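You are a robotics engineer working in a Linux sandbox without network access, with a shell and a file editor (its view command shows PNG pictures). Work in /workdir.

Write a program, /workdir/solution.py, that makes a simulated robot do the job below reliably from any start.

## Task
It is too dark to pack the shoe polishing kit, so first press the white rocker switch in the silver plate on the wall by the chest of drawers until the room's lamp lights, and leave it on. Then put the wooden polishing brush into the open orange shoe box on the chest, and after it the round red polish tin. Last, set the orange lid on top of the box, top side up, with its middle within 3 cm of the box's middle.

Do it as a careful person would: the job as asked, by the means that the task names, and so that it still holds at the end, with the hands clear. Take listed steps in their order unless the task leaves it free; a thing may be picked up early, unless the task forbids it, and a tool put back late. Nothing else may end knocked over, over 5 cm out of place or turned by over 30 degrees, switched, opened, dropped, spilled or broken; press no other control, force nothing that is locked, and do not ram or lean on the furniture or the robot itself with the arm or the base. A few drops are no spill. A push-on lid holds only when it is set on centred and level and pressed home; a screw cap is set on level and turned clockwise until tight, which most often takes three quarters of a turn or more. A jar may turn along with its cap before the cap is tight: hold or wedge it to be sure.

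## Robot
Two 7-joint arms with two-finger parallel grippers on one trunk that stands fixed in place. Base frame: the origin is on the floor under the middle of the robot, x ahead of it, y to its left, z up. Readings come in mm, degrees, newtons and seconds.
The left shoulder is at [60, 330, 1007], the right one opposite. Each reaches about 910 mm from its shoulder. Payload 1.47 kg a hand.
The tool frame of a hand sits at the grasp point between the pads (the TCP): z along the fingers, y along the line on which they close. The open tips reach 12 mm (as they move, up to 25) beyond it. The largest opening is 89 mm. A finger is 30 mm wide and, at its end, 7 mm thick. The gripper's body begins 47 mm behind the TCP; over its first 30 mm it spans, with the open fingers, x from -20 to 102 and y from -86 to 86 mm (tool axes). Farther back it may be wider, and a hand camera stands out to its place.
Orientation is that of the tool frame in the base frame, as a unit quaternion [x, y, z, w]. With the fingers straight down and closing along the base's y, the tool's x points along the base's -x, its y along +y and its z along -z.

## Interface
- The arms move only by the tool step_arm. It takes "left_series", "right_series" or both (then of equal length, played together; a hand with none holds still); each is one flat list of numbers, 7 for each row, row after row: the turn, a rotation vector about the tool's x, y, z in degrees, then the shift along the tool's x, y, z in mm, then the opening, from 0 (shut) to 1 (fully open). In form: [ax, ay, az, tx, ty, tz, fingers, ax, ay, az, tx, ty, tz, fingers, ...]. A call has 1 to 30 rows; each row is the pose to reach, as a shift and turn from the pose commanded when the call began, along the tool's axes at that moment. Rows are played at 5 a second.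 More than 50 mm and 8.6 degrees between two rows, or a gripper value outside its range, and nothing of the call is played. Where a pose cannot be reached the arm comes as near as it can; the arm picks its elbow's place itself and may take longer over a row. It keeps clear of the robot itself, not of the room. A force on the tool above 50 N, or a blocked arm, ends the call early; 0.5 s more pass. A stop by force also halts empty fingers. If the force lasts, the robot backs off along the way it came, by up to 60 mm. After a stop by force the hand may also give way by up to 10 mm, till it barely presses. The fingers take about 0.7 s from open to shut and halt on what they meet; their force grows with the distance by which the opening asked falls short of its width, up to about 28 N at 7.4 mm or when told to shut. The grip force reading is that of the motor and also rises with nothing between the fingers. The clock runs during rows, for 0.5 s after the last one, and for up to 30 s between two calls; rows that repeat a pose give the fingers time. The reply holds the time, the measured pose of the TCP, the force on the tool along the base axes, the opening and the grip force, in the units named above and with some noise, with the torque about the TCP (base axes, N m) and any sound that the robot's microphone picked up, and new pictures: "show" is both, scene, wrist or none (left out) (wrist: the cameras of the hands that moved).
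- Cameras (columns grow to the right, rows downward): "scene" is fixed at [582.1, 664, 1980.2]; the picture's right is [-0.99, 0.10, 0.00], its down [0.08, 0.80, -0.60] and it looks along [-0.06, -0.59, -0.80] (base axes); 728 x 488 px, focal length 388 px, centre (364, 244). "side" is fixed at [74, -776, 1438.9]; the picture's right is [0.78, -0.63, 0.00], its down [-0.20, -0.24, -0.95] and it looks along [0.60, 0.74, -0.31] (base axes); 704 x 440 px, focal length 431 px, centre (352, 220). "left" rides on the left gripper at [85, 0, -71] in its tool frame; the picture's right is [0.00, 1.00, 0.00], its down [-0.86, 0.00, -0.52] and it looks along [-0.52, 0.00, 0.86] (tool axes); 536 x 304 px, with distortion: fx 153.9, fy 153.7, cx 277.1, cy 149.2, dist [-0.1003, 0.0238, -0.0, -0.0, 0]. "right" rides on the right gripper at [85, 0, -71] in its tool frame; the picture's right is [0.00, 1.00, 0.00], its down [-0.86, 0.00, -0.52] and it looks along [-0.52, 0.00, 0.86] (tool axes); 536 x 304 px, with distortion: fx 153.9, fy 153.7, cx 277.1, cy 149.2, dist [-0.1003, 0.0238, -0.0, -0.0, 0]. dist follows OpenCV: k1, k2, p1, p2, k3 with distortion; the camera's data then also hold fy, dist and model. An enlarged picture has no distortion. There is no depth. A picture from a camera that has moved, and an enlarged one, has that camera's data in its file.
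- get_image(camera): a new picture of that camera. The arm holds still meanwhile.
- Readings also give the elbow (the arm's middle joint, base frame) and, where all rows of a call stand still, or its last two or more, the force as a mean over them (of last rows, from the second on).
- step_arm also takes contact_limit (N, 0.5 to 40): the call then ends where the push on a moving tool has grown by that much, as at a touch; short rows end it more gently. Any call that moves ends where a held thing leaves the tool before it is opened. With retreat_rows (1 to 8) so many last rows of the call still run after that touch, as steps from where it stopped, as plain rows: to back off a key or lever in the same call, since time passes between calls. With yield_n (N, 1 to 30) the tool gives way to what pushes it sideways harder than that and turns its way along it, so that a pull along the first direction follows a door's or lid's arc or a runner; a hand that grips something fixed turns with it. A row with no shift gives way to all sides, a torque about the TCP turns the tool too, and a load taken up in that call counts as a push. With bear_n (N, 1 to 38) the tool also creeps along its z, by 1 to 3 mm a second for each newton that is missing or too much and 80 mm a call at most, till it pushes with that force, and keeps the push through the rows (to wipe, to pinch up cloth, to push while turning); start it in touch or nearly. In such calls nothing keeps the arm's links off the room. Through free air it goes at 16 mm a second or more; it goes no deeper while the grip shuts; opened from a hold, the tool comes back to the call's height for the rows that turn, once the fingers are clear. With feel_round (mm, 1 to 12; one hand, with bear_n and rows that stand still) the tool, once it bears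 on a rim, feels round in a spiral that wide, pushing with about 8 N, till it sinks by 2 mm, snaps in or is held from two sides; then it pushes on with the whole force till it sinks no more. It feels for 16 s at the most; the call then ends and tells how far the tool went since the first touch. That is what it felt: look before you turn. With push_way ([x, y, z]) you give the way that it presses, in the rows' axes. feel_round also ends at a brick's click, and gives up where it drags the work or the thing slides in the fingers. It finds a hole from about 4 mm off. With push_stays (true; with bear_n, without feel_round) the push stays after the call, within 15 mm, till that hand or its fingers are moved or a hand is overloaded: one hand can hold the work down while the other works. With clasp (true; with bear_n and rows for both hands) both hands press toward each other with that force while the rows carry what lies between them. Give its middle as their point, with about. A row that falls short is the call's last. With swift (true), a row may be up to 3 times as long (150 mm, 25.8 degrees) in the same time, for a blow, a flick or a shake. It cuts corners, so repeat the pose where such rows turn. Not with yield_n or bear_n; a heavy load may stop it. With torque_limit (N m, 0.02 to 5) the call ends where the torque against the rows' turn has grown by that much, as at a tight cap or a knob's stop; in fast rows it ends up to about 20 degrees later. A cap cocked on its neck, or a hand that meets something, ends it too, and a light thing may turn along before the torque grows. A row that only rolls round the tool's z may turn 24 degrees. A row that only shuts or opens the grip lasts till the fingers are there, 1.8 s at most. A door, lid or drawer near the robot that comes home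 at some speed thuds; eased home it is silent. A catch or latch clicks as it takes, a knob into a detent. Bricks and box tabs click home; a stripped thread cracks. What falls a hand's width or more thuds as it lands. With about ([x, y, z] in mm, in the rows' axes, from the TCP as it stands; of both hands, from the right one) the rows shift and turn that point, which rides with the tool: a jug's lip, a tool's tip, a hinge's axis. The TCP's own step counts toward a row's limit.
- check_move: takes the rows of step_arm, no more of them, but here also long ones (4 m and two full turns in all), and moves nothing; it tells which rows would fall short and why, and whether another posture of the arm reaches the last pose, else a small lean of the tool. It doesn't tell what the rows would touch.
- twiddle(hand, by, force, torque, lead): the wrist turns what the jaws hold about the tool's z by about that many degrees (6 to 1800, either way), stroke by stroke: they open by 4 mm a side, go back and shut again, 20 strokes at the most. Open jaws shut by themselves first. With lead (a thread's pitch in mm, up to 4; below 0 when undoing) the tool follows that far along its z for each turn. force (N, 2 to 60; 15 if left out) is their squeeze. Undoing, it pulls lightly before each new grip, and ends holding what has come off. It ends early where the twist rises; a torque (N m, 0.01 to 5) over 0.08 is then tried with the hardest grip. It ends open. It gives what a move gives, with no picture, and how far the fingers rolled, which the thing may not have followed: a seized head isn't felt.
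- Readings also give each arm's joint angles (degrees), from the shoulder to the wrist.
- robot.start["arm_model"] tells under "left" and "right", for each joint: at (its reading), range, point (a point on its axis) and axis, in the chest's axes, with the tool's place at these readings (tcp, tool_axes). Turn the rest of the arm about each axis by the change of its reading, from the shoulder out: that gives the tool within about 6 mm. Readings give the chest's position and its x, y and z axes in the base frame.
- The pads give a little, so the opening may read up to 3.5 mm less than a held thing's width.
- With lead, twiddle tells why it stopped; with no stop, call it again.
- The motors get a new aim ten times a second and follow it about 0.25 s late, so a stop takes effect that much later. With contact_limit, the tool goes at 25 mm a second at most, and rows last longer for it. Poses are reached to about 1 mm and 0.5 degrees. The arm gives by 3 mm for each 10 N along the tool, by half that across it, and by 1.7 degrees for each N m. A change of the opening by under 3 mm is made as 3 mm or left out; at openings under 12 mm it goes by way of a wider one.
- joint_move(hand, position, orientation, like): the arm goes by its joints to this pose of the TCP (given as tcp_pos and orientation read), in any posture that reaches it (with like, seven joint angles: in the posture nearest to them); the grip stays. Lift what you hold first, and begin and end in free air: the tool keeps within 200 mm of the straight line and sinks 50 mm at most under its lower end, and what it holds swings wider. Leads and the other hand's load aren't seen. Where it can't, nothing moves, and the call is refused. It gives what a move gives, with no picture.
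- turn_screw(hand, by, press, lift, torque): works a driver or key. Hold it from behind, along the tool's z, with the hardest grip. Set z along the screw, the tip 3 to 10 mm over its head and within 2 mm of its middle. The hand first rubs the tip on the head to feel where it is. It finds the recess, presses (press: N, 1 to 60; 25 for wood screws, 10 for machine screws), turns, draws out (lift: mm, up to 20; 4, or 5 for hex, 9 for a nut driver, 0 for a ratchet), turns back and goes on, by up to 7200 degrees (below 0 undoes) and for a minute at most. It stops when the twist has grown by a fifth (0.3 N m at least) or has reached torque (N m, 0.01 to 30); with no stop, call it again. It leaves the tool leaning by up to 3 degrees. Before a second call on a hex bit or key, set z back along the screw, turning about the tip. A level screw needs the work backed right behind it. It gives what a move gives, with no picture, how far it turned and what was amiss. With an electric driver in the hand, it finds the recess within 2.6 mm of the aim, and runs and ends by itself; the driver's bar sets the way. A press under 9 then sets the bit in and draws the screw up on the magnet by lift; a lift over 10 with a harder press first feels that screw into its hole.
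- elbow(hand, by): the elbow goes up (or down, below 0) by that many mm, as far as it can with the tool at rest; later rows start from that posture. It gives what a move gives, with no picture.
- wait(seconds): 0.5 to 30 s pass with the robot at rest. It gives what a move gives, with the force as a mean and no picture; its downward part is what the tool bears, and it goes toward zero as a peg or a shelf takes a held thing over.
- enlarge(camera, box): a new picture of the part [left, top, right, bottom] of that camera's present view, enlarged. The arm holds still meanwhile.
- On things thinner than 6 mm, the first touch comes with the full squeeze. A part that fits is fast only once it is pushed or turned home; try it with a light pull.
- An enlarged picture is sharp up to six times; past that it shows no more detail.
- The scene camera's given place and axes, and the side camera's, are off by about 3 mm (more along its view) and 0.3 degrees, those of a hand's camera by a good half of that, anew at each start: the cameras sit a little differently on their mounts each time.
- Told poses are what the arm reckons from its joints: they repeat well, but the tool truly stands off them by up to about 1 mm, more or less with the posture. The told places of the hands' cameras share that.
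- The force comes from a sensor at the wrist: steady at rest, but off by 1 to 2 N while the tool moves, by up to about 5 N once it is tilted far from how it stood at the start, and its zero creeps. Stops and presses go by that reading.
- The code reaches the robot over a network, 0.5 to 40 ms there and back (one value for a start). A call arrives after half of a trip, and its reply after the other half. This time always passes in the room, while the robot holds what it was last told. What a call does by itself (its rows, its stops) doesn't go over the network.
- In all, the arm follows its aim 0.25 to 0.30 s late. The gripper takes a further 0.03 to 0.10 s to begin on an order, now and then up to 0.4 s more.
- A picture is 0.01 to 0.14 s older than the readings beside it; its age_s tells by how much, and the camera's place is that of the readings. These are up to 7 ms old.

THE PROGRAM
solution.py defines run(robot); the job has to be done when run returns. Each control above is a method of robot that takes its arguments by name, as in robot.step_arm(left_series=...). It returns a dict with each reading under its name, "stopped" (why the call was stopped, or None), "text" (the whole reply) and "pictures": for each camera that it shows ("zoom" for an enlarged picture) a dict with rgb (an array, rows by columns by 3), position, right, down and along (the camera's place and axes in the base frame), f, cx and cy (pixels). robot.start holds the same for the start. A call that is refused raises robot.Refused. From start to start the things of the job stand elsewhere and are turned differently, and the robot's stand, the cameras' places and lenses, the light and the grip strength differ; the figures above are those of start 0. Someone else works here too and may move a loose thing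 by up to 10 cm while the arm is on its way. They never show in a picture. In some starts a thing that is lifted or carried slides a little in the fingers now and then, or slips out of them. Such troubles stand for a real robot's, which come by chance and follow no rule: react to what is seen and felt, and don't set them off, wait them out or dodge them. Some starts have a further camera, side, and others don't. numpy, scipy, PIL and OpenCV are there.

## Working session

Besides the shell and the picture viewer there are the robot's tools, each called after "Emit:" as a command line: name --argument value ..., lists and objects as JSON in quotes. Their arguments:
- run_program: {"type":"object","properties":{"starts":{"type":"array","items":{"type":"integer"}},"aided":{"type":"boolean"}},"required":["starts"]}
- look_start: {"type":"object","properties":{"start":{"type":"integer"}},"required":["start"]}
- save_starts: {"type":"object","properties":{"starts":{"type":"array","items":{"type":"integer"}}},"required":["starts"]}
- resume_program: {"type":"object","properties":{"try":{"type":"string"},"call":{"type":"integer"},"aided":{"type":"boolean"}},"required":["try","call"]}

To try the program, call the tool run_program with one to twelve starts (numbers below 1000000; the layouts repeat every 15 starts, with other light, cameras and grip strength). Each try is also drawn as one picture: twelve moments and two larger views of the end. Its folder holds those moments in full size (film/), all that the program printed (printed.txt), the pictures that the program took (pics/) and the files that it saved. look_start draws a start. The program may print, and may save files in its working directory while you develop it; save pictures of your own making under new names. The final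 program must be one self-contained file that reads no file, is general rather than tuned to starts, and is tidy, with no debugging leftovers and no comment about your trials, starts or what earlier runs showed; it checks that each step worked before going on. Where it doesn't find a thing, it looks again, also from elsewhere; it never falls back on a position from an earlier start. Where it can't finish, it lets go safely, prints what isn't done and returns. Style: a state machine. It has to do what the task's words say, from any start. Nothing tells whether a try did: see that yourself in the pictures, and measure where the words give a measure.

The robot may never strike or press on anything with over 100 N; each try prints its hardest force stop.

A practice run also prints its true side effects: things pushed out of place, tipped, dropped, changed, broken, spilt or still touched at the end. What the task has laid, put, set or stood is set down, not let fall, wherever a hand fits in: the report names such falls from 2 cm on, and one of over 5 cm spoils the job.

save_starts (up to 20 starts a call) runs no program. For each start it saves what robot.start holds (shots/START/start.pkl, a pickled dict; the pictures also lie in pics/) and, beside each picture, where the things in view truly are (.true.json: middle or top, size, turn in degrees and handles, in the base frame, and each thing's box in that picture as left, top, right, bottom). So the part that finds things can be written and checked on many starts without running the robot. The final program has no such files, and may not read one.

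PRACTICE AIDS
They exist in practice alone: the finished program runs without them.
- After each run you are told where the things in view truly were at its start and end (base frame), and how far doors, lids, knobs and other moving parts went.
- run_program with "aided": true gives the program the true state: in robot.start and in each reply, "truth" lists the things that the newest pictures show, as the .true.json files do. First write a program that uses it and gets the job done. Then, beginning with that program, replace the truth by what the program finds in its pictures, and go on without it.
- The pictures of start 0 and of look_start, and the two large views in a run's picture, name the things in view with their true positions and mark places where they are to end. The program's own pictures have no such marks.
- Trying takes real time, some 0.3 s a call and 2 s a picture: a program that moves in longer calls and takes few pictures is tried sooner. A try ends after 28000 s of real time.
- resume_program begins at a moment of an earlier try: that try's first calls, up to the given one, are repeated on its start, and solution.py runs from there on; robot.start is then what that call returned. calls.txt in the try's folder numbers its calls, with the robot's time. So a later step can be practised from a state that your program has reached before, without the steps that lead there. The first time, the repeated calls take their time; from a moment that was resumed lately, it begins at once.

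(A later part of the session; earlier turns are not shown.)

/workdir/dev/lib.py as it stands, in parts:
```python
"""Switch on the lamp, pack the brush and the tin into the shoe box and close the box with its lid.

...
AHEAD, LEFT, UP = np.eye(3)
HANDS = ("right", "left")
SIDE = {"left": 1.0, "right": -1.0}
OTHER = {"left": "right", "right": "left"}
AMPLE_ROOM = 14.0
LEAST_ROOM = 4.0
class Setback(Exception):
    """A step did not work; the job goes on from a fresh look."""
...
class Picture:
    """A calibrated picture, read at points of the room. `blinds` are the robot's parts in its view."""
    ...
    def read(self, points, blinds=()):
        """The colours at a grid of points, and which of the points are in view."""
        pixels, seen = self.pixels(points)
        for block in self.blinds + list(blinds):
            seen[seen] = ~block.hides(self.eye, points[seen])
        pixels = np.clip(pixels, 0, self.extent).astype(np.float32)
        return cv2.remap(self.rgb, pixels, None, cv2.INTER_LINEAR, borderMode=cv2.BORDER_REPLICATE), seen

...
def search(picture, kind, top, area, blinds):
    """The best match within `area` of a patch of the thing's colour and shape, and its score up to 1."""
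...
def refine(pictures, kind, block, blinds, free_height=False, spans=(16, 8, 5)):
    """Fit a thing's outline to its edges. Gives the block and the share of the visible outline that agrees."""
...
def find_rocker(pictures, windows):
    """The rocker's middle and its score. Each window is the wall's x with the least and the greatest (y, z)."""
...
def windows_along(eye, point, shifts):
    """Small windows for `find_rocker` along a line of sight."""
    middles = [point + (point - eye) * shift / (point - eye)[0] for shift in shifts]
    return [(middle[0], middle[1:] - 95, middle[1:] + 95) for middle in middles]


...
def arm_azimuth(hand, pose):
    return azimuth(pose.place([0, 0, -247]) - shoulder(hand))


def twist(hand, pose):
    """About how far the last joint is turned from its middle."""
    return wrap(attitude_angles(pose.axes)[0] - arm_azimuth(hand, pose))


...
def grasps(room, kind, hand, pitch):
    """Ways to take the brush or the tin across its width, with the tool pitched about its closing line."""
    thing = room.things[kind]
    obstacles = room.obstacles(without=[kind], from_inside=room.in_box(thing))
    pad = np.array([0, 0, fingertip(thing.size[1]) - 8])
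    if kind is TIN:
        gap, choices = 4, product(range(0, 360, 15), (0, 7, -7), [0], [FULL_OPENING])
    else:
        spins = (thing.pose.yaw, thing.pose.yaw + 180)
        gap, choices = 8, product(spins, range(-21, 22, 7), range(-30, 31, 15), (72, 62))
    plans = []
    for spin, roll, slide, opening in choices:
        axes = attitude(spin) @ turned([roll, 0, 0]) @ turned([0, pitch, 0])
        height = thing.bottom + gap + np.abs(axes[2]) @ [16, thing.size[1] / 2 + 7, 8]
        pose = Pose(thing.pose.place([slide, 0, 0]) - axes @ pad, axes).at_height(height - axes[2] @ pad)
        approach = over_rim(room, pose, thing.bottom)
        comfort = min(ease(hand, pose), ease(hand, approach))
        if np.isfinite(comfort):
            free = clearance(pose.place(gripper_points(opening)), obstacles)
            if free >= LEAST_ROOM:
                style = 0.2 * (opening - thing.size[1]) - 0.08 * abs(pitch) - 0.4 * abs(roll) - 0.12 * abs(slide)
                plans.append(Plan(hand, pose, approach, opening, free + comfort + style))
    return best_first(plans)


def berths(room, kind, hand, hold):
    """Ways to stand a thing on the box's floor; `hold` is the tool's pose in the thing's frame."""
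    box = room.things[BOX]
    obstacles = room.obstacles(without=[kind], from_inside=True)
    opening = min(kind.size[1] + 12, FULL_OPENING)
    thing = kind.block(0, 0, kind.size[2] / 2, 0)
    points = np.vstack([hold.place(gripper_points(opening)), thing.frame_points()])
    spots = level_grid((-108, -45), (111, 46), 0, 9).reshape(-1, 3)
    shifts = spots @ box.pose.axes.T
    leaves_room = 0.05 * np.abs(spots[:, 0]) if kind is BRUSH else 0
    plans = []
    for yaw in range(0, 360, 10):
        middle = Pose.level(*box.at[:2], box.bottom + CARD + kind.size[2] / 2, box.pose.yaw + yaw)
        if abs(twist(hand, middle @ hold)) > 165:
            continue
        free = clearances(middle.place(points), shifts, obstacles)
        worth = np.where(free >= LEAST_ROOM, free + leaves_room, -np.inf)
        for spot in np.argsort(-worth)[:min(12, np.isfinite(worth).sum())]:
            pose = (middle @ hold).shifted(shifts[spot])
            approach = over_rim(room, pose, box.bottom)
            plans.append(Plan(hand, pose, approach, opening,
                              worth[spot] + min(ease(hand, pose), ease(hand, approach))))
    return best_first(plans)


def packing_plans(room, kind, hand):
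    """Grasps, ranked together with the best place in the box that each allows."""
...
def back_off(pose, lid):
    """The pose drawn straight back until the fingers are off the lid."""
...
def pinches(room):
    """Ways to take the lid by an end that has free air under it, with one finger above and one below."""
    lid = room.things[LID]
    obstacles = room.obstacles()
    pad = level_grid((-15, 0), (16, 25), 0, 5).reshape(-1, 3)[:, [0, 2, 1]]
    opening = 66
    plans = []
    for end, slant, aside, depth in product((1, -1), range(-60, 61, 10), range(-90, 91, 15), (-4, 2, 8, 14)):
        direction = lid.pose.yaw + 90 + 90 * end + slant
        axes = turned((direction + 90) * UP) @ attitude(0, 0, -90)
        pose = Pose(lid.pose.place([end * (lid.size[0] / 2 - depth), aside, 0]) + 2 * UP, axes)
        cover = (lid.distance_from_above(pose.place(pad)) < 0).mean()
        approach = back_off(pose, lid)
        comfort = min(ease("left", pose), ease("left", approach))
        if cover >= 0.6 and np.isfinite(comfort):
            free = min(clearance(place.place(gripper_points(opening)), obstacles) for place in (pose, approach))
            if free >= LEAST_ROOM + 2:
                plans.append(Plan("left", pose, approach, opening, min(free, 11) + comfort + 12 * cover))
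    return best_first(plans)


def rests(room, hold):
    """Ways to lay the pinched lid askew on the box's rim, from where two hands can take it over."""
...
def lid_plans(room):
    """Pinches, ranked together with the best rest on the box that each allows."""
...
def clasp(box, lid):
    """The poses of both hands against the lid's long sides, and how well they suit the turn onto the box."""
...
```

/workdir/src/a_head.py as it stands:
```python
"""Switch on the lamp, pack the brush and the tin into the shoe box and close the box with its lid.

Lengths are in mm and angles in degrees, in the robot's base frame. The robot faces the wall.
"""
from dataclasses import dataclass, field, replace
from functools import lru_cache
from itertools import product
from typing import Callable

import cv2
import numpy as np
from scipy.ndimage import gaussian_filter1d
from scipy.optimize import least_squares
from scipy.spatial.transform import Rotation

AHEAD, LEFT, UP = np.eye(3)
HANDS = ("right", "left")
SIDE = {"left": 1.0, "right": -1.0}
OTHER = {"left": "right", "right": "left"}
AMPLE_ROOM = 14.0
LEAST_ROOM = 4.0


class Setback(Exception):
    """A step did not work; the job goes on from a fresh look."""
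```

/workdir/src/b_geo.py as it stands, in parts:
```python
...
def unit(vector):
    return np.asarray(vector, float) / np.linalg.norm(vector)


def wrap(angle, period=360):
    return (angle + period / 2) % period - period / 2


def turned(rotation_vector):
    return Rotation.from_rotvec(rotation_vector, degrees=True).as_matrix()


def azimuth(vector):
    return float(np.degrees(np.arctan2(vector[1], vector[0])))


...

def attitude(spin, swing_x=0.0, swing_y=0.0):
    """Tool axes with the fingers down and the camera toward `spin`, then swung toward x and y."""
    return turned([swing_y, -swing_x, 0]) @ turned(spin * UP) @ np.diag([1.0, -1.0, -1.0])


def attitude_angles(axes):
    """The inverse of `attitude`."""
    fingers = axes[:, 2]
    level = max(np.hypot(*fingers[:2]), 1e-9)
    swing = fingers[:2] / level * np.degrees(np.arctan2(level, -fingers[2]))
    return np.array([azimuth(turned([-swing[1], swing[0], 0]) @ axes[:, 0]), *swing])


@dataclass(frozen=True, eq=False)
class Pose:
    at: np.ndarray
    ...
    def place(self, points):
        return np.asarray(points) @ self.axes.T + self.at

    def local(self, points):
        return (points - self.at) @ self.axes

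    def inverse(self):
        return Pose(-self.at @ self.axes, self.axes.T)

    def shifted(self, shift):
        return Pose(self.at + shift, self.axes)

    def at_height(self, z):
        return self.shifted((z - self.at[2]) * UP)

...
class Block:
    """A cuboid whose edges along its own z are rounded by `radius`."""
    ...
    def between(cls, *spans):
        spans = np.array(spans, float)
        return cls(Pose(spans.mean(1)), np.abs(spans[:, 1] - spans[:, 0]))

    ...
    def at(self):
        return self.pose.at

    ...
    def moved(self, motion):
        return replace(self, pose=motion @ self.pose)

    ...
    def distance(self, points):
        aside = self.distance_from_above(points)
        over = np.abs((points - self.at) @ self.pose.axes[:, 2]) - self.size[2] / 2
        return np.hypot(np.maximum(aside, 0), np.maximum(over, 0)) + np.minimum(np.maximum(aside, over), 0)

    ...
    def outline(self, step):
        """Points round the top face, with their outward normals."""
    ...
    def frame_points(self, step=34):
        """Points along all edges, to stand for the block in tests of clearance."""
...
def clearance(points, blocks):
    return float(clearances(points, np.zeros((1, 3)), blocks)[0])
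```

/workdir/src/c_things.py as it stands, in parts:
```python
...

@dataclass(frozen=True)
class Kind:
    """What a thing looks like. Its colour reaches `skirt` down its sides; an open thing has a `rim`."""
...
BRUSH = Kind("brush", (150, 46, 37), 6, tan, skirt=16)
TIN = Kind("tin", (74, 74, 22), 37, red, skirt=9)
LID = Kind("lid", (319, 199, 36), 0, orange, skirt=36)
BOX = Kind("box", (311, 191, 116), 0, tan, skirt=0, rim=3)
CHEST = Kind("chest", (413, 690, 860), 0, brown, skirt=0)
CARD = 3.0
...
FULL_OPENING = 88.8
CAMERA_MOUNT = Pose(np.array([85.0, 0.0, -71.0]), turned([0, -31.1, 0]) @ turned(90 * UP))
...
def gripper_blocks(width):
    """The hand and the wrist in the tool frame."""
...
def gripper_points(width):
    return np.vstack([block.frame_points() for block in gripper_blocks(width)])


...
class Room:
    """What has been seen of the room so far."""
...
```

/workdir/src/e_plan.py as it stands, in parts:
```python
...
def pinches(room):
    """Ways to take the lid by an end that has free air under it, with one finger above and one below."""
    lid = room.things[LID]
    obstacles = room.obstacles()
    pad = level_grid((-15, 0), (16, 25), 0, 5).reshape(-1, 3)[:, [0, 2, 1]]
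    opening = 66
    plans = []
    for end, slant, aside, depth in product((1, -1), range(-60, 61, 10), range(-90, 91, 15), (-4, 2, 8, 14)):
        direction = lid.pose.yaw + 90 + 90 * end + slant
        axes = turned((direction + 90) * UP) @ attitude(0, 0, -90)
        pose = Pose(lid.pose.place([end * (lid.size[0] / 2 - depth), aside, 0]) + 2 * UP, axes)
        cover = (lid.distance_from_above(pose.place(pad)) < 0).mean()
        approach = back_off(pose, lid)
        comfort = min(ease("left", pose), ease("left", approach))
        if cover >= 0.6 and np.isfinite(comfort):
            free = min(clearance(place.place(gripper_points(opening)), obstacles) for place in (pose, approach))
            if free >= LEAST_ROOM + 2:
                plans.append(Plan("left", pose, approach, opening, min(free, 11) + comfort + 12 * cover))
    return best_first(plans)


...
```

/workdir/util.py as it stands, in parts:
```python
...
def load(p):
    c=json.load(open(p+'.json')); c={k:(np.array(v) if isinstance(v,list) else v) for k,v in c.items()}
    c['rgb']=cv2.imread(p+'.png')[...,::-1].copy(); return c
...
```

```bash
cd /workdir/src; python - <<'E'
s=open('e_plan.py').read()
s=s.replace('''@dataclass(frozen=True)
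class Plan:''','''def worth(free):
    """The merit of a clearance: the first millimetres count most."""
    return free * (2 - free / AMPLE_ROOM)


@dataclass(frozen=True)
class Plan:''')
s=s.replace('opening, free + comfort + style','opening, worth(free) + comfort + style')
s=s.replace('''        worth = np.where(free >= LEAST_ROOM, free + leaves_room, -np.inf)
        for spot in np.argsort(-worth)[:min(12, np.isfinite(worth).sum())]:''','''        merits = np.where(free >= LEAST_ROOM, free + leaves_room, -np.inf)
        for spot in np.argsort(-merits)[:min(12, np.isfinite(merits).sum())]:''').replace('worth[spot] +','merits[spot] +')
open('e_plan.py','w').write(s)
E
cat > f_arms.py <<'E'
# ---------------------------------------------------------------- the arms

def rows_to(start, poses, width):
    """The flat list of rows that takes a tool from `start` through the poses."""
    rows = []
    for pose in poses:
        step = start.inverse() @ pose
        rows += [*Rotation.from_matrix(step.axes).as_rotvec(degrees=True), *step.at, min(width / FULL_OPENING, 1)]
    return [float(value) for value in rows]


class Arms:
    """Moves the hands clear of the room, and takes pictures with them."""

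    def __init__(self, robot, room):
        self.robot = robot
        self.room = room
        self.readings = robot.start
        self.order = {hand: FULL_OPENING for hand in HANDS}
        self.load = {}
        self.cast = {}

    def call(self, name, **arguments):
        reply = getattr(self.robot, name)(**arguments)
        if "left_tcp_pos" in reply:
            self.readings = reply
        return reply

    def pose(self, hand):
        return Pose(np.array(self.readings[hand + "_tcp_pos"], float),
                    Rotation.from_quat(self.readings[hand + "_orientation"]).as_matrix())

    def width(self, hand):
        return float(self.readings[hand + "_grip_width"])

    def force(self, hand):
        return np.array(self.readings[hand + "_force"], float)

    def blocks(self, hand):
        """The hand where it stands, with what it holds."""
        blocks = gripper_blocks(self.width(hand)) + ([self.load[hand][1]] if hand in self.load else [])
        return [block.moved(self.pose(hand)) for block in blocks]

    def route(self, hand, goals, step=40.0, turn=7.5):
        """Poses at even steps from the present one through the goals, never winding the wrist past its ends."""
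        here = self.pose(hand)
        angles = attitude_angles(here.axes)
        wound = arm_azimuth(hand, here) + SIDE[hand] * self.readings[hand + "_joint angles"][6]
        angles[0] = wound + wrap(angles[0] - wound)
        poses = []
        for goal in goals:
            change = attitude_angles(goal.axes) - angles
            change[0] = wrap(change[0])
            if abs(change[0]) > 25:
                change[0] = arm_azimuth(hand, goal) + twist(hand, goal) - angles[0]
            count = int(max(np.linalg.norm(goal.at - here.at) / step,
                            (abs(change[0]) + np.linalg.norm(change[1:])) / turn)) + 1
            poses += [Pose(here.at + share * (goal.at - here.at), attitude(*(angles + share * change)))
                      for share in np.arange(1, count + 1) / count]
            here, angles = goal, angles + change
        return poses

    def reaches(self, hand, goals):
        poses = self.route(hand, goals, 100, 20)
        poses = poses[::-1][::len(poses) // 30 + 1][::-1]
        reply = self.call("check_move", **{hand + "_series": rows_to(self.pose(hand), poses, self.order[hand])})
        return "fall short" not in reply["text"]

    def play(self, paths, **options):
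        series = {hand + "_series": rows_to(self.pose(hand), poses, self.order[hand])
                  for hand, poses in paths.items()}
        return self.call("step_arm", **series, **options)

    def check_load(self, hand):
        if hand in self.load:
            kind = self.load[hand][0]
            if self.width(hand) < 0.5 * min(kind.size[1:]):
                del self.load[hand]
                raise Setback(f"the {kind.name} slipped out of the fingers")

    def move(self, hand, goal, step=40.0, turn=7.5):
        """Go straight to a pose through free air."""
        for _ in range(2):
            poses = self.route(hand, [goal], step, turn)
            for first in range(0, len(poses), 30):
                stopped = self.play({hand: poses[first:first + 30]})["stopped"]
                self.check_load(hand)
                if stopped:
                    raise Setback(f"the {hand} hand was stopped on its way: {stopped}")
            miss = self.pose(hand).inverse() @ goal
            if np.linalg.norm(miss.at) < 3 and np.trace(miss.axes) > 1 + 2 * np.cos(np.radians(2)):
                return
        raise Setback(f"the {hand} hand did not get to its place")

    def feel(self, hand, goal, limit, step=5.0):
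        """Go slowly toward a pose until something is touched, and tell whether that happened."""
        poses = self.route(hand, [goal], step)
        for first in range(0, len(poses), 30):
            stopped = self.play({hand: poses[first:first + 30]}, contact_limit=limit)["stopped"]
            self.check_load(hand)
            if stopped:
                return True
        return False

    def grip(self, hand, width):
        if width != self.order[hand]:
            self.order[hand] = width
            self.play({hand: [self.pose(hand)] * 2})

    def travel(self, hand, goal):
        """Go to a pose by the shortest of a few ways that is clear of the room and of the other hand."""
        start = self.pose(hand)
        points = gripper_points(round(self.width(hand)))
        if hand in self.load:
            points = np.vstack([points, self.load[hand][1].frame_points()])
        obstacles = self.room.obstacles(without=[kind for kind, _ in self.load.values()])
        other_hand = self.blocks(OTHER[hand])

        def free(pose):
            placed = pose.place(points)
            return min(clearance(placed, obstacles), min(block.distance(placed).min() for block in other_hand) - 20)

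        needed = min(10.0, free(start) - 1, free(goal) - 1)
        level = max(start.at[2], goal.at[2])
        ways = [[goal]]
        for rise, back in ((0, 0), (60, 0), (0, 70), (60, 70), (120, 140)):
            x = min(start.at[0], goal.at[0]) - back if back else np.inf
            over = [pose.at_height(level + rise) for pose in (start, goal)]
            drawn = [pose.shifted(min(0, x - pose.at[0]) * AHEAD) for pose in over]
            stops = [start, over[0], *drawn, over[1], goal]
            ways.append([pose for before, pose in zip(stops, stops[1:])
                         if np.linalg.norm(pose.at - before.at) > 1 or not np.allclose(pose.axes, before.axes)])
        for way in ways:
            if all(free(pose) >= needed for pose in self.route(hand, way, 20, 6)) and self.reaches(hand, way):
                for pose in way:
                    self.move(hand, pose, *((30, 6) if hand in self.load else (45, 8)))
                return
        raise Setback(f"the {hand} hand has no clear way")

    def picture(self, hand):
        own = self.blocks(hand)
        picture = Picture(self.call("get_image", camera=hand)["pictures"][hand],
                          own[:1] + own[6:] + self.blocks(OTHER[hand]), self.cast.get(hand))
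        self.cast[hand] = picture.cast
        return picture

    def close_up(self, hand, picture, points):
        """An enlargement of the part of the hand's picture that shows the points, where that gains anything."""
        pixels = np.clip(picture.pixels(points)[0], 0, picture.extent)
        low, high = np.maximum(pixels.min(0) - 8, 0), np.minimum(pixels.max(0) + 8, picture.extent)
        if ((high - low) / picture.extent).max() > 0.8:
            return picture
        reply = self.call("enlarge", camera=hand, box=[int(value) for value in (*low, *high)])
        return Picture(reply["pictures"]["zoom"], picture.blinds, picture.cast)


E
cat > g_job.py <<'E'
# ---------------------------------------------------------------- the job

def camera_at(eye):
    """The tool's pose that has its camera at `eye`, looking straight down."""
    axes = attitude(0, 31.1)
    return Pose(np.array(eye, float) - axes @ CAMERA_MOUNT.at, axes)


def region(middle, half):
    return Block.between(*[(value - half, value + half) for value in middle])


class Job:
    """The state machine. A state is a method that does one step, checks it and returns the next state."""

    TRIES = 6

    def __init__(self, robot):
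        self.room = Room()
        self.arms = Arms(robot, self.room)
        self.goals = [("switch on the lamp", self.find_switch),
                      ("put the brush into the box", lambda: self.find_item(BRUSH)),
                      ("put the tin into the box", lambda: self.find_item(TIN)),
                      ("close the box with its lid", self.find_lid)]
        self.setbacks = 0
        self.rocker = None
        self.item = None
        self.plan = None

    def run(self):
        state = self.goals[0][1]
        while state is not None:
            try:
                state = state()
            except (Setback, self.arms.robot.Refused) as trouble:
                print(f"Trying to {self.goals[0][0]}: {trouble}.")
                self.setbacks += 1
                self.let_go()
                state = self.goals[0][1] if self.setbacks < self.TRIES else None
        print("Not done: " + "; ".join(name for name, _ in self.goals) if self.goals else "The kit is packed.")

    def next_goal(self):
        self.goals.pop(0)
        self.setbacks = 0
        return self.goals[0][1] if self.goals else None

    def let_go(self):
        """Set down what is held, and draw the hands back from whatever they touch."""
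        arms = self.arms
        for hand in HANDS:
            try:
                if hand in arms.load:
                    kind, held = arms.load[hand]
                    drop = held.moved(arms.pose(hand)).bottom - self.room.table + 5
                    arms.feel(hand, arms.pose(hand).shifted(-drop * UP), 3)
                    del arms.load[hand]
                    arms.grip(hand, min(arms.width(hand) + 24, FULL_OPENING))
                pose = arms.pose(hand)
                if pose.axes[2, 2] > -0.6:
                    pose = pose.shifted(-60 * pose.axes[:, 2])
                    arms.move(hand, pose)
                arms.move(hand, pose.at_height(max(pose.at[2], self.room.table + 200)))
                arms.grip(hand, FULL_OPENING)
            except (Setback, arms.robot.Refused) as trouble:
                print(f"Letting go: {trouble}.")

    # ------------------------------------------------------------ looking

    def sight(self, hand, kind, area, tops=None, picture=None):
        """Look for a thing within an area from where the hand stands; note and return its place, if found."""
        room = self.room
        picture = picture or self.arms.picture(hand)
        blinds = [room.things[other] for other in (BOX, LID) if other is not kind and other in room.things]
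        if kind in (BOX, LID):
            blinds = [block for block in blinds if block.top > room.table + kind.size[2] + 10]
        tops = tops or [room.table + kind.size[2] * (kind is not CHEST)]
        matches = [search(picture, kind, top, area, blinds) for top in tops]
        block, score = max(matches, key=lambda match: match[1])
        print("   sight", hand, kind.name, block.at.round(), round(block.pose.yaw), round(score, 2), end=" ")
        if score < 0.35:
            print()
            return None
        margin = replace(block, size=block.size + [24, 24, 0])
        close_up = self.arms.close_up(hand, picture, margin.frame_points() if kind is not CHEST else margin.outline(99)[0])
        block, agreement = refine([close_up], kind, block, blinds)
        print(block.at.round(1), round(block.pose.yaw, 1), round(agreement, 2))
        if agreement < 0.5:
            return None
        room.things[kind] = block
        return block

    def overlook(self, hand, shift=(0, 0)):
        """Take a hand to its post over its own side of the box."""
        room = self.room
        middle = room.things[BOX].at[1] if BOX in room.things else 50
        y = middle + (290 if hand == "left" else -170)
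        self.arms.travel(hand, camera_at([room.wall - 320 + shift[0], y + shift[1], room.table + 440]))
        self.arms.grip(hand, FULL_OPENING)

    def find(self, kind, tops=None):
        """Look for a thing on the chest from one place after another."""
        room = self.room
        area = room.things[CHEST] if kind is not CHEST else Block.between(
            (room.wall - 300, room.wall - 150), (-500, 700), (0, 1))
        hands = HANDS[::-1] if kind is LID else HANDS
        for shift in ((0, 0), (-70, 70), (70, -70)):
            for hand in hands:
                self.overlook(hand, shift)
                block = self.sight(hand, kind, area, tops)
                if block is not None:
                    return block
        room.things.pop(kind, None)
        raise Setback(f"the {kind.name} is not to be seen")

    def has_moved(self, hand, kind, tolerance):
        """Look at a thing again just before working on it, and tell whether it has left its place."""
        before = self.room.things[kind]
        now = self.sight(hand, kind, region(before.at, 130), [before.top])
        if now is None:
            raise Setback(f"the {kind.name} is no longer to be seen where it was")
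        turn = 0 if kind is TIN else wrap(now.pose.yaw - before.pose.yaw, 180)
        now = self.room.things[kind] = kind.block(*now.at[:2], now.top, before.pose.yaw + turn)
        return np.linalg.norm(now.at - before.at) + abs(np.radians(turn)) * now.size[0] / 2 > tolerance

    def choose(self, plans, what):
        for plan in plans[:12]:
            if self.arms.reaches(plan.hand, [plan.approach, plan.pose]):
                return plan
        raise Setback(f"there is no clear way to {what}")

    # ------------------------------------------------------------ the lamp

    def find_switch(self):
        arms = self.arms
        arms.travel("left", Pose(np.array([330.0, 420.0, 1280.0]), attitude(0)))
        for y, z in ((-330, 1300), (-150, 1300), (-500, 1300), (-250, 1200), (-330, 1400)):
            arms.travel("right", Pose(np.array([420.0, y, z]), attitude(0, 80)))
            picture = arms.picture("right")
            guess, _ = find_rocker([picture], [(x, (y - 400, 1020), (y + 400, 1550)) for x in range(620, 921, 50)])
            corners = guess + 100 * np.array(list(product([0], (-1, 1), (-1, 1))))
            far = arms.close_up("right", picture, corners)
            guess, score = find_rocker([far], windows_along(far.eye, guess, range(-140, 141, 7)))
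            print("   switch", guess.round(), score)
            if score > 0.035:
                self.room.wall = guess[0]
                arms.travel("right", Pose(guess - 170 * AHEAD, attitude(0, 65)))
                near = arms.close_up("right", arms.picture("right"), corners - corners.mean(0) + guess)
                self.rocker, score = find_rocker([far, near], windows_along(far.eye, guess, range(-30, 31, 2)))
                print("   switch", self.rocker.round(), score)
                if score > 0.035:
                    return self.press_switch
        raise Setback("the switch is not to be seen")

    def press_switch(self):
        arms = self.arms
        viewpoint = arms.pose("right")
        dark = np.median(arms.picture("right").rgb)
        for height, force in ((-20, 6), (-20, 12), (14, 8)):
            touch = Pose(self.rocker + [-29, 0, height], attitude(0, 65))
            arms.grip("right", 0)
            arms.move("right", touch.shifted(-19 * AHEAD))
            touched = arms.feel("right", touch.shifted(14 * AHEAD), force, step=1.1)
            wall = arms.pose("right").at[0] + 42
            print("   pressed", touched, wall, arms.readings["stopped"], arms.readings.get("heard"))
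            arms.move("right", viewpoint)
            arms.grip("right", FULL_OPENING)
            if touched and np.median(arms.picture("right").rgb) > 1.4 * dark:
                self.room.wall = wall
                arms.cast.clear()
                return self.next_goal
        raise Setback("the lamp did not light")

    # ------------------------------------------------------------ the brush and the tin

    def survey(self):
        for kind in (CHEST, BOX):
            if kind is BOX or kind not in self.room.things:
                self.find(kind)

    def find_item(self, kind):
        self.item = kind
        self.survey()
        self.find(LID)
        self.find(kind)
        if kind is BRUSH:
            self.sight("right", TIN, self.room.things[CHEST])
        return self.reach_item

    def reach_item(self):
        arms, kind = self.arms, self.item
        for _ in range(4):
            plans = packing_plans(self.room, kind, "right") or packing_plans(self.room, kind, "left")
            plan = self.choose(plans, f"take the {kind.name}")
            hold = self.room.things[kind].pose.inverse() @ plan.pose
            self.overlook(OTHER[plan.hand])
            arms.travel(plan.hand, plan.approach)
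            arms.grip(plan.hand, plan.width)
            if not (self.has_moved(plan.hand, kind, 7) | self.has_moved(OTHER[plan.hand], BOX, 8)):
                arms.move(plan.hand, (self.room.things[kind].pose @ hold).shifted(100 * UP))
                self.plan = replace(plan, pose=self.room.things[kind].pose @ hold)
                return self.take_item
        raise Setback(f"the {kind.name} keeps moving")

    def take_item(self):
        arms, kind, plan = self.arms, self.item, self.plan
        hand = plan.hand
        hold = self.room.things[kind].pose.inverse() @ plan.pose
        if arms.feel(hand, plan.pose.shifted(45 * UP), 4):
            raise Setback(f"the hand touched something on its way to the {kind.name}")
        if self.has_moved(hand, kind, 6):
            arms.move(hand, plan.approach)
            return self.reach_item
        grasp = self.room.things[kind].pose @ hold
        arms.move(hand, grasp.shifted(40 * UP))
        if arms.feel(hand, grasp, 4) and arms.pose(hand).at[2] > grasp.at[2] + 4:
            raise Setback(f"the fingers touched something beside the {kind.name}")
        arms.grip(hand, 0)
        print("   width", arms.width(hand))
        if not -12 < arms.width(hand) - kind.size[1] < 8:
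            arms.grip(hand, plan.width)
            raise Setback(f"the fingers missed the {kind.name}")
        arms.load[hand] = kind, self.room.things[kind].moved(arms.pose(hand).inverse())
        arms.move(hand, arms.pose(hand).at_height(plan.approach.at[2]), 25)
        return self.stow_item

    def stow_item(self):
        arms, room, kind, hand = self.arms, self.room, self.item, self.plan.hand
        held = arms.load[hand][1]
        for _ in range(4):
            berth = self.choose(berths(room, kind, hand, held.pose.inverse()), f"put the {kind.name} into the box")
            arms.travel(hand, berth.approach)
            if not self.has_moved(OTHER[hand], BOX, 6):
                break
        else:
            raise Setback("the box keeps moving")
        touched = arms.feel(hand, berth.pose.shifted(-8 * UP), 3)
        print("   stowed", touched, (arms.pose(hand).at - berth.pose.at).round(1), arms.width(hand))
        if not touched or arms.pose(hand).at[2] > berth.pose.at[2] + 20:
            arms.move(hand, berth.approach, 25)
            raise Setback(f"the {kind.name} did not come to stand on the box's floor")
        del arms.load[hand]
        room.things[kind] = held.moved(berth.pose)
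        arms.grip(hand, berth.width)
        arms.move(hand, berth.approach, 25)
        return self.next_goal

    # ------------------------------------------------------------ the lid

    def find_lid(self):
        self.survey()
        box = self.room.things[BOX]
        if self.room.wall - box.outline(99)[0][:, 0].max() < 18:
            return self.make_room
        self.find(LID)
        return self.pinch_lid

    def make_room(self):
        """Draw the box off the wall, far enough for the lid's rim to pass between them."""
        arms, box = self.arms, self.room.things[BOX]
        pull = 24 - (self.room.wall - box.outline(99)[0][:, 0].max())
        frame = Pose.level(*box.at[:2], box.top, wrap(box.pose.yaw, 180))
        inside = frame @ Pose(np.array([CARD + 16 + 10 - box.size[0] / 2, 0, -8]), attitude(0))
        arms.travel("right", inside.shifted(50 * UP))
        if arms.feel("right", inside, 3):
            raise Setback("the fingers touched the box's rim")
        arms.move("right", inside.shifted(-(10 + pull) * frame.axes[:, 0]), 4)
        arms.move("right", arms.pose("right").shifted(6 * frame.axes[:, 0]))
        arms.move("right", arms.pose("right").shifted(60 * UP))
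        return self.find_lid

    def pinch_lid(self):
        arms, room = self.arms, self.room
        plan = self.choose(lid_plans(room), "take the lid")
        hold = room.things[LID].pose.inverse() @ plan.pose
        print("   pinch", hold.at.round(), round(plan.pose.yaw))
        arms.grip("left", plan.width)
        arms.travel("left", plan.approach)
        if arms.feel("left", plan.pose, 4):
            raise Setback("the fingers touched something on their way round the lid")
        arms.grip("left", 0)
        print("   width", arms.width("left"))
        if abs(arms.width("left") - LID.size[2]) > 6:
            arms.grip("left", plan.width)
            raise Setback("the fingers missed the lid")
        arms.load["left"] = LID, room.things[LID].moved(arms.pose("left").inverse())
        arms.move("left", arms.pose("left").at_height(room.things[BOX].top + 42), 25)
        return self.lay_lid

    def lay_lid(self):
        arms, room = self.arms, self.room
        held = arms.load["left"][1]
        rest = self.choose(rests(room, held.pose.inverse()), "lay the lid on the box")
        arms.travel("left", rest.approach)
        touched = arms.feel("left", rest.pose.shifted(-8 * UP), 2.5, step=3)
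        print("   laid", touched, (arms.pose("left").at - rest.pose.at).round(1), arms.width("left"), held.moved(rest.pose).at.round(), held.moved(rest.pose).pose.yaw)
        del arms.load["left"]
        room.things[LID] = held.moved(rest.pose)
        arms.grip("left", rest.width)
        arms.move("left", back_off(arms.pose("left"), room.things[LID]), 20)
        return self.clasp_lid

    def clasp_lid(self):
        arms, room = self.arms, self.room
        self.overlook("left", (0, -60))
        lid = room.things[LID]
        arms.travel("right", camera_at([lid.at[0] - 70, lid.at[1] - 20, lid.top + 290]))
        self.has_moved("right", LID, 0)
        self.has_moved("right", BOX, 0)
        box, lid = room.things[BOX], room.things[LID]
        holds, _ = clasp(box, lid)
        outward = unit(holds["left"].at - holds["right"].at)
        for hand in HANDS:
            arms.grip(hand, FULL_OPENING)
            arms.travel(hand, holds[hand].shifted(SIDE[hand] * 14 * outward + 55 * UP))
        for hand in HANDS:
            if arms.feel(hand, holds[hand].shifted(SIDE[hand] * 14 * outward), 3):
                raise Setback("the fingers touched something beside the lid")
        arms.play({hand: [holds[hand].shifted(SIDE[hand] * gap * outward) for gap in (9, 5, 2, 2)] for hand in HANDS})
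        return self.seat_lid

    def carry_lid(self, frames, **options):
        """Take the clasped lid through the frames; the first says where it is now."""
        arms = self.arms
        middle = np.mean([arms.pose(hand).at for hand in HANDS], axis=0)
        paths = {}
        for hand in HANDS:
            pose = arms.pose(hand)
            motions = [frame @ frames[0].inverse() for frame in frames[1:]]
            paths[hand] = [Pose(pose.at + motion.place(middle) - middle, motion.axes @ pose.axes) for motion in motions]
        about = [float(value) for value in arms.pose("right").local(middle)]
        reply = arms.play(paths, clasp=True, bear_n=6, about=about, **options)
        print("   carry", self.clasped().at.round(1), round(self.clasped().yaw, 1), arms.force("left"), arms.force("right"),
              round(np.linalg.norm(arms.pose("left").at - arms.pose("right").at), 1), (reply["stopped"] or "")[:60], reply.get("heard", ""))
        return reply["stopped"]

    def clasped(self):
        """The frame of the lid between the hands."""
        left, right = self.arms.pose("left"), self.arms.pose("right")
        across = left.at - right.at
        facing = sum(pose.axes[:, 0] * np.sign(pose.axes[:, 0] @ across) for pose in (left, right))
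        return Pose.level(*(left.at + right.at) / 2, azimuth(facing) - 90)

    def seat_lid(self):
        arms, box = self.arms, self.room.things[BOX]
        self.carry_lid([self.clasped()] * 6)
        start = self.clasped()
        square = Pose.level(*box.at[:2], start.at[2] + 10, wrap(box.pose.yaw, 180))
        skew = wrap(square.yaw - start.yaw)
        frames = [start.shifted(rise * UP) for rise in (0, 4, 8, 10)]
        frames += [Pose(frames[-1].at, turned(share * skew * UP) @ start.axes) for share in np.linspace(0.1, 1, 10)]
        frames += [Pose(frames[-1].at + share * (square.at - frames[-1].at), square.axes) for share in (0.2, 0.4, 0.6, 0.8, 1, 1)]
        self.carry_lid(frames)
        corner = Pose(np.array([box.size[0] / 2, box.size[1] / 2, -LID.size[2] / 2]))
        steps = [(3, 0.4, 0.4, -2), (7, 1, 1, -4), (7, 1, 1, -8), (7, 1, 1, -12), (7, 1, 1, -16), (7, 1, 1, -16)]
        steps += [(out, 1, 1, -16) for out in (4, 1, -2, -4, -5, -5)]
        steps += [(-5 - share, 1, 1 - share, -16 - share) for share in (0.2, 0.4, 0.6, 0.8, 1)]
        steps += [(-6 - share, 1 - share, 0, -17 - share) for share in (0.2, 0.4, 0.6, 0.8, 1)]
        steps += [(-7, 0, 0, sink) for sink in (-21, -24, -24)]
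        frames = [square @ corner @ Pose(np.array([out, out, sink]), turned([-3 * roll, 2 * pitch, 0])) @ corner.inverse()
                  for out, roll, pitch, sink in steps]
        self.carry_lid([self.clasped()] + frames)
        now = self.clasped()
        self.carry_lid([now] + [now.shifted(-sink * UP) for sink in np.arange(2, 26, 2)], contact_limit=4)
        outward = now.axes[:, 1]
        arms.play({hand: [arms.pose(hand).shifted(SIDE[hand] * gap * outward) for gap in (6, 14, 14)] for hand in HANDS})
        arms.play({hand: [arms.pose(hand).shifted(rise * UP) for rise in (25, 50, 80)] for hand in HANDS})
        return self.check_lid

    def check_lid(self):
        self.overlook("left")
        self.overlook("right")
        self.has_moved("right", LID, 0)
        return self.next_goal


def run(robot):
    Job(robot).run()
E
cat > ../build.sh <<'E'
#!/bin/sh
cd /workdir/src; cat a_head.py b_geo.py c_things.py d_vision.py e_plan.py f_arms.py g_job.py > ../solution.py; cp ../solution.py ../dev/lib.py; python -m py_compile ../solution.py
E
chmod +x ../build.sh; ../build.sh
```

```text
(no output)
```

Emit:
run_program --starts '[7]' --aided true

```text
start 7: the program ran to its end; ended at 12 s after 48 calls; force stops 0; side effects: none; picture: runs/012_start7/film.png
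truly, at the start (base frame, mm): light switch rocker middle [786.0, -330.0, 1243.0], turned to -7.0 degrees (shut -7.0, open 7.0); black polishing brush middle [461.0, -200.0, 878.0], turned -158.0 degrees; shoe box middle [524.0, 30.0, 918.0], turned 180.0 degrees; sealed shoe polish tin middle [636.0, -199.0, 871.0], turned 107.0 degrees; box lid middle [524.0, 320.0, 878.0], turned 90.0 degrees
truly, at the end (base frame, mm): light switch rocker middle [786.0, -330.0, 1243.0], turned to -7.0 degrees (shut -7.0, open 7.0); black polishing brush middle [461.0, -200.0, 878.0], turned -158.0 degrees; shoe box middle [524.0, 30.0, 918.0], turned 180.0 degrees; sealed shoe polish tin middle [636.0, -199.0, 871.0], turned 107.0 degrees; box lid middle [524.0, 320.0, 878.0], turned 90.0 degrees
truly, parts that move: light switch rocker turns from -7 (shut) to 7 (open) degrees: -7 at the start, -7 to -7 on the way, -7 at the end
Trying to switch on the lamp: the left hand has no clear way.
Trying to switch on the lamp: the left hand has no clear way.
Trying to switch on the lamp: the left hand has no clear way.
Trying to switch on the lamp: the left hand has no clear way.
Trying to switch on the lamp: the left hand has no clear way.
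Trying to switch on the lamp: the left hand has no clear way.
Not done: switch on the lamp; put the brush into the box; put the tin into the box; close the box with its lid
```

```bash
cd /workdir; cat runs/012_start7/calls.txt | head -12; sed -i 's|        return "fall short" not in reply\["text"\]|        if "fall short" in reply["text"]:\n            print("   check", hand, len(poses), goals[-1].at.round(), attitude_angles(goals[-1].axes).round(), reply["text"][:330])\n        return "fall short" not in reply["text"]|' src/f_arms.py; ./build.sh
```

```text
1 0.1 s check_move
2 0.1 s check_move
3 0.2 s check_move
4 0.3 s check_move
5 0.3 s check_move
6 0.4 s check_move
7 1.2 s step_arm
8 2.0 s step_arm
9 2.0 s check_move
10 2.1 s check_move
11 2.1 s check_move
12 2.2 s check_move
```

Emit:
run_program --starts '[7]' --aided true

```text
start 7: the program ran to its end; ended at 12 s after 48 calls; force stops 0; side effects: none; picture: runs/013_start7/film.png
truly, at the start (base frame, mm): light switch rocker middle [786.0, -330.0, 1243.0], turned to -7.0 degrees (shut -7.0, open 7.0); black polishing brush middle [461.0, -200.0, 878.0], turned -158.0 degrees; shoe box middle [524.0, 30.0, 918.0], turned 180.0 degrees; sealed shoe polish tin middle [636.0, -199.0, 871.0], turned 107.0 degrees; box lid middle [524.0, 320.0, 878.0], turned 90.0 degrees
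truly, at the end (base frame, mm): light switch rocker middle [786.0, -330.0, 1243.0], turned to -7.0 degrees (shut -7.0, open 7.0); black polishing brush middle [461.0, -200.0, 878.0], turned -158.0 degrees; shoe box middle [524.0, 30.0, 918.0], turned 180.0 degrees; sealed shoe polish tin middle [636.0, -199.0, 871.0], turned 107.0 degrees; box lid middle [524.0, 320.0, 878.0], turned 90.0 degrees
truly, parts that move: light switch rocker turns from -7 (shut) to 7 (open) degrees: -7 at the start, -7 to -7 on the way, -7 at the end
ft 13 [ 330.  420. 1280.] [0. 0. 0.] left hand would fall short: row 12, 13 (row 12: the arm would meet the robot's body; short by 4.0 mm and 148.0 degrees; another posture of the arm reaches the last pose)
   check left 13 [ 330.  420. 1280.] [0. 0. 0.] left hand would fall short: row 12, 13 (row 12: the arm would meet the robot's body; short by 3.0 mm and 116.0 degrees; another posture of the arm reaches the last pose)
   check left 15 [ 330.  420. 1280.] [0. 0. 0.] left hand would fall short: row 13, 14, 15 (row 13: the arm would meet the robot's body; short by 4.0 mm and 139.0 degrees; another posture of the arm reaches the last pose)
   check left 18 [ 330.  420. 1280.] [0. 0. 0.] left hand would fall short: row 2, 3, 4, 5, 6, 7, 8, 9, 10, 11, 12, 13, 14, 15, 16 (row 2: joint 7 at its end (1 is at the shoulder); short by 27.0 mm and 0.0 degrees; another posture of the arm reaches the last pose)
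Trying to switch on the lamp: the left hand has no clear way.
   check left 10 [ 330.  420. 1280.] [0. 0. 0.] left hand would fall short: row 10 (row 10: the arm would meet the robot's body; short by 4.0 mm and 127.0 degrees; another posture of the arm reaches the last pose)
   check left 11 [ 330.  420. 1280.] [0. 0. 0.] left hand would fall short: row 11 (row 11: the arm would meet the robot's body; short by 3.0 mm and 128.0 degrees; another posture of the arm reaches the last pose)
   check left 13 [ 330.  420. 1280.] [0. 0. 0.] left hand would fall short: row 12, 13 (row 12: the arm would meet the robot's body; short by 4.0 mm and 148.0 degrees; another posture of the arm reaches the last pose)
   check left 13 [ 330.  420. 1280.] [0. 0. 0.] left hand would fall short: row 12, 13 (row 12: the arm would meet the robot's body; short by 3.0 mm and 116.0 degrees; another posture of the arm reaches the last pose)
   check left 15 [ 330.  420. 1280.] [0. 0. 0.] left hand would fall short: row 13, 14, 15 (row 13: the arm would meet the robot's body; short by 4.0 mm and 139.0 degrees; another posture of the arm reaches the last pose)
   check left 18 [ 330.  420. 1280.] [0. 0. 0.] left hand would fall short: row 2, 3, 4, 5, 6, 7, 8, 9, 10, 11, 12, 13, 14, 15, 16 (row 2: joint 7 at its end (1 is at the shoulder); short by 27.0 mm and 0.0 degrees; another posture of the arm reaches the last pose)
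Trying to switch on the lamp: the left hand has no clear way.
Not done: switch on the lamp; put the brush into the box; put the tin into the box; close the box with its lid
```

```bash
cd /workdir; python - <<'E'
s=open('src/f_arms.py').read()
a=s.index('    rows = []'); b=s.index('    return [float(value) for value in rows]')
s=s[:a]+'''    rows, last = [], np.zeros(3)
    for pose in poses:
        step = start.inverse() @ pose
        turn = Rotation.from_matrix(step.axes).as_rotvec(degrees=True)
        if np.linalg.norm(turn - last) > 180:
            turn = turn - 360 * unit(turn)
        rows += [*turn, *step.at, min(width / FULL_OPENING, 1)]
        last = turn
'''+s[b:]
open('src/f_arms.py','w').write(s)
E
./build.sh
```

```text
(no output)
```

Emit:
run_program --starts '[7]' --aided true

```text
start 7: the program ran to its end; ended at 253 s after 237 calls; force stops 0; side effects: none; picture: runs/014_start7/film.png
truly, at the start (base frame, mm): light switch rocker middle [786.0, -330.0, 1243.0], turned to -7.0 degrees (shut -7.0, open 7.0); black polishing brush middle [461.0, -200.0, 878.0], turned -158.0 degrees; shoe box middle [524.0, 30.0, 918.0], turned 180.0 degrees; sealed shoe polish tin middle [636.0, -199.0, 871.0], turned 107.0 degrees; box lid middle [524.0, 320.0, 878.0], turned 90.0 degrees
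truly, at the end (base frame, mm): light switch rocker middle [786.0, -330.0, 1243.0], turned to 7.0 degrees (shut -7.0, open 7.0); black polishing brush middle [462.0, 20.0, 882.0], turned -140.0 degrees; shoe box middle [524.0, 30.0, 918.0], turned 180.0 degrees; sealed shoe polish tin middle [585.0, 44.0, 875.0], turned 127.0 degrees; box lid middle [522.0, 27.0, 994.0], turned 30.0 degrees
truly, parts that move: light switch rocker turns from -7 (shut) to 7 (open) degrees: -7 at the start, -7 to 7 on the way, 7 at the end; top chest drawer slides from 0 (shut) to 313 (open) mm: 0 at the start, 0 to 0 on the way, 0 at the end; second chest drawer slides from 0 (shut) to 313 (open) mm: 0 at the start, 0 to 0 on the way, 0 at the end
 871.] 0 0.79 [ 635.6 -198.7  871. ] -0.0 1.0
   sight right tin [ 638. -200.  871.] 0 0.83 [ 637.4 -200.   871. ] 0.0 1.0
   sight left box [529.  24. 918.] 0 0.79 [525.   26.7 918. ] 0.0 0.76
   sight right tin [ 639. -198.  871.] 0 0.83 [ 638.6 -199.9  871. ] -0.0 1.0
   width 74.5
   sight left box [531.  28. 918.] 0 0.69 [524.7  29.3 918. ] 0.3 0.9
   stowed True [-0.8  0.8  1.1] 74.5
   sight right box [528.  29. 918.] 0 0.81 [523.1  28.  918. ] 0.2 0.9
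   sight left lid [523. 325. 878.] -90 0.89 [522.8 321.  878. ] -90.0 1.0
   pinch [-157.  -90.    2.] 60
   width 35.7
Trying to close the box with its lid: the left hand has no clear way.
   sight right box [528.  29. 918.] 0 0.81 [523.2  28.2 918. ] 0.2 0.92
   sight left lid [523. 325. 878.] -90 0.86 [524.5 320.2 878. ] -89.3 1.0
   pinch [-158.  -60.    2.] 61
   width 35.7
   laid True [-0.1  0.  -2.1] 35.7 [523.  28. 994.] -149.80511254890874
   sight right lid [524.  29. 994.] 30 0.87 [520.5  25.1 994. ] 29.9 0.81
   sight right box [541.  56. 918.] 30 0.23 
Trying to close the box with its lid: the box is no longer to be seen where it was.
   sight right box [621.  56. 918.] -60 0.26 
   sight left box [610.  18. 918.] -60 0.25 
   sight right box [440.  29. 918.] -60 0.22 
   sight left box [484.  12. 918.] 30 0.25 
   sight right box [610.  67. 918.] -60 0.25 
   sight left box [610.  12. 918.] -60 0.22 
Trying to close the box with its lid: the box is not to be seen.
   sight right box [621.  51. 918.] -60 0.25 
   sight left box [610.  18. 918.] -60 0.25 
   sight right box [500.  40. 918.] 30 0.24 
   sight left box [484.  12. 918.] 30 0.24 
   sight right box [615.  62. 918.] -60 0.24 
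   sight left box [550.  -9. 918.] 30 0.23 
Trying to close the box with its lid: the box is not to be seen.
   sight right box [621.  51. 918.] -60 0.26 
   sight left box [610.  18. 918.] -60 0.25 
   sight right box [500.  40. 918.] 30 0.24 
   sight left box [484.  12. 918.] 30 0.24 
   sight right box [615.  62. 918.] -60 0.24 
   sight left box [550.  -9. 918.] 30 0.23 
Trying to close the box with its lid: the box is not to be seen.
   sight right box [621.  56. 918.] -60 0.25 
   sight left box [610.  18. 918.] -60 0.25 
   sight right box [500.  40. 918.] 30 0.24 
   sight left box [484.  12. 918.] 30 0.24 
   sight right box [615.  62. 918.] -60 0.24 
   sight left box [550.  -9. 918.] 30 0.23 
Trying to close the box with its lid: the box is not to be seen.
Not done: close the box with its lid
```

```bash
cd /workdir; cat runs/014_start7/printed.txt | cut -c1-260 | head -70
```

```text
   switch [ 784. -329. 1243.] 0.06554035097360611
   switch [ 778. -331. 1246.] 0.057710543274879456
   pressed True 798.9 stopped in row 29 (right hand): the force on the tool changed by as much as was asked; the commanded pose now lies on the row's line, as far along as the tool got click
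   sight right chest [581. 102. 430.] 0 0.44 [577.6  96.5 430. ] 0.3 0.51
   sight right box [528.  29. 918.] 0 0.84 [523.4  28.  918. ] 0.3 0.93
   sight left lid [523. 325. 878.] -90 0.9 [522.6 320.5 878. ] -90.0 1.0
   sight right brush [ 462. -198.  879.] 20 0.83 [ 461.7 -200.7  878.5] 22.2 1.0
   sight right tin [ 636. -198.  871.] 0 0.8 [ 635.6 -198.5  871. ] 0.0 1.0
   sight right brush [ 467. -199.  879.] 20 0.92 [ 464.4 -200.4  878.5] 22.0 0.98
   sight left box [530.  29. 918.] 0 0.72 [525.   29.7 918. ] -0.0 0.76
   sight right brush [ 463. -201.  878.] 20 0.95 [ 462.4 -201.9  878.5] 22.0 0.89
   width 45.6
   sight left box [531.  31. 918.] 0 0.63 [524.9  30.1 918. ] 0.0 0.84
   stowed True [ 0.1 -0.   1. ] 45.6
   sight right box [528.  29. 918.] 0 0.83 [522.9  28.4 918. ] 0.2 0.9
   sight left lid [523. 325. 878.] -90 0.9 [522.4 321.1 878. ] -90.0 1.0
   sight right tin [ 636. -198.  871.] 0 0.79 [ 635.6 -198.7  871. ] -0.0 1.0
   sight right tin [ 638. -200.  871.] 0 0.83 [ 637.4 -200.   871. ] 0.0 1.0
   sight left box [529.  24. 918.] 0 0.79 [525.   26.7 918. ] 0.0 0.76
   sight right tin [ 639. -198.  871.] 0 0.83 [ 638.6 -199.9  871. ] -0.0 1.0
   width 74.5
   sight left box [531.  28. 918.] 0 0.69 [524.7  29.3 918. ] 0.3 0.9
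   stowed True [-0.8  0.8  1.1] 74.5
   sight right box [528.  29. 918.] 0 0.81 [523.1  28.  918. ] 0.2 0.9
   sight left lid [523. 325. 878.] -90 0.89 [522.8 321.  878. ] -90.0 1.0
   pinch [-157.  -90.    2.] 60
   width 35.7
Trying to close the box with its lid: the left hand has no clear way.
   sight right box [528.  29. 918.] 0 0.81 [523.2  28.2 918. ] 0.2 0.92
   sight left lid [523. 325. 878.] -90 0.86 [524.5 320.2 878. ] -89.3 1.0
   pinch [-158.  -60.    2.] 61
   width 35.7
   laid True [-0.1  0.  -2.1] 35.7 [523.  28. 994.] -149.80511254890874
   sight right lid [524.  29. 994.] 30 0.87 [520.5  25.1 994. ] 29.9 0.81
   sight right box [541.  56. 918.] 30 0.23 
Trying to close the box with its lid: the box is no longer to be seen where it was.
   sight right box [621.  56. 918.] -60 0.26 
   sight left box [610.  18. 918.] -60 0.25 
   sight right box [440.  29. 918.] -60 0.22 
   sight left box [484.  12. 918.] 30 0.25 
   sight right box [610.  67. 918.] -60 0.25 
   sight left box [610.  12. 918.] -60 0.22 
Trying to close the box with its lid: the box is not to be seen.
   sight right box [621.  51. 918.] -60 0.25 
   sight left box [610.  18. 918.] -60 0.25 
   sight right box [500.  40. 918.] 30 0.24 
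   sight left box [484.  12. 918.] 30 0.24 
   sight right box [615.  62. 918.] -60 0.24 
   sight left box [550.  -9. 918.] 30 0.23 
Trying to close the box with its lid: the box is not to be seen.
   sight right box [621.  51. 918.] -60 0.26 
   sight left box [610.  18. 918.] -60 0.25 
   sight right box [500.  40. 918.] 30 0.24 
   sight left box [484.  12. 918.] 30 0.24 
   sight right box [615.  62. 918.] -60 0.24 
   sight left box [550.  -9. 918.] 30 0.23 
Trying to close the box with its lid: the box is not to be seen.
   sight right box [621.  56. 918.] -60 0.25 
   sight left box [610.  18. 918.] -60 0.25 
   sight right box [500.  40. 918.] 30 0.24 
   sight left box [484.  12. 918.] 30 0.24 
   sight right box [615.  62. 918.] -60 0.24 
   sight left box [550.  -9. 918.] 30 0.23 
Trying to close the box with its lid: the box is not to be seen.
Not done: close the box with its lid
```

```bash
cd /workdir; python - <<'E'
s=open('src/b_geo.py').read()
a=s.index('def attitude('); b=s.index('@dataclass(frozen=True, eq=False)\nclass Pose')
s=s[:a]+'''def attitude(spin, swing_x=0.0, swing_y=0.0):
    """Tool axes: fingers down and camera ahead, then swung toward x and y, then spun about the vertical."""
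    return turned(spin * UP) @ turned([swing_y, -swing_x, 0]) @ np.diag([1.0, -1.0, -1.0])


def attitude_angles(axes):
    """The inverse of `attitude`."""
    fingers = axes[:, 2]
    level = max(np.hypot(*fingers[:2]), 1e-9)
    swing = fingers * [1, 1, 0] / level * np.degrees(np.arctan2(level, -fingers[2]))
    spin = azimuth(turned([-swing[1], swing[0], 0]) @ axes[:, 0])
    return np.array([spin, *(swing @ turned(spin * UP))[:2]])


'''+s[b:]
open('src/b_geo.py','w').write(s)
s=open('src/e_plan.py').read()
s=s.replace('turned((direction + 90) * UP) @ attitude(0, 0, -90)','attitude(direction + 90, 0, -90)')
open('src/e_plan.py','w').write(s)
s=open('src/g_job.py').read()
s=s.replace('touch.shifted(14 * AHEAD)','touch.shifted(22 * AHEAD)')
s=s.replace('''        self.has_moved("right", LID, 0)
        self.has_moved("right", BOX, 0)
''','''        self.has_moved("right", LID, 0)
        picture = arms.picture("right")
        close_up = arms.close_up("right", picture, replace(room.things[BOX], size=room.things[BOX].size + 24).outline(99)[0])
        cover = replace(room.things[LID], size=room.things[LID].size + [6, 6, 0])
        box, agreement = refine([close_up], BOX, room.things[BOX], [cover])
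        print("   covered box", box.at.round(1), box.pose.yaw, agreement)
        if agreement > 0.6:
            room.things[BOX] = box
''')
s=s.replace('''        if agreement < 0.5:''','''        if agreement < 0.4:''')
open('src/g_job.py','w').write(s)
E
./build.sh
```

```text
(no output)
```

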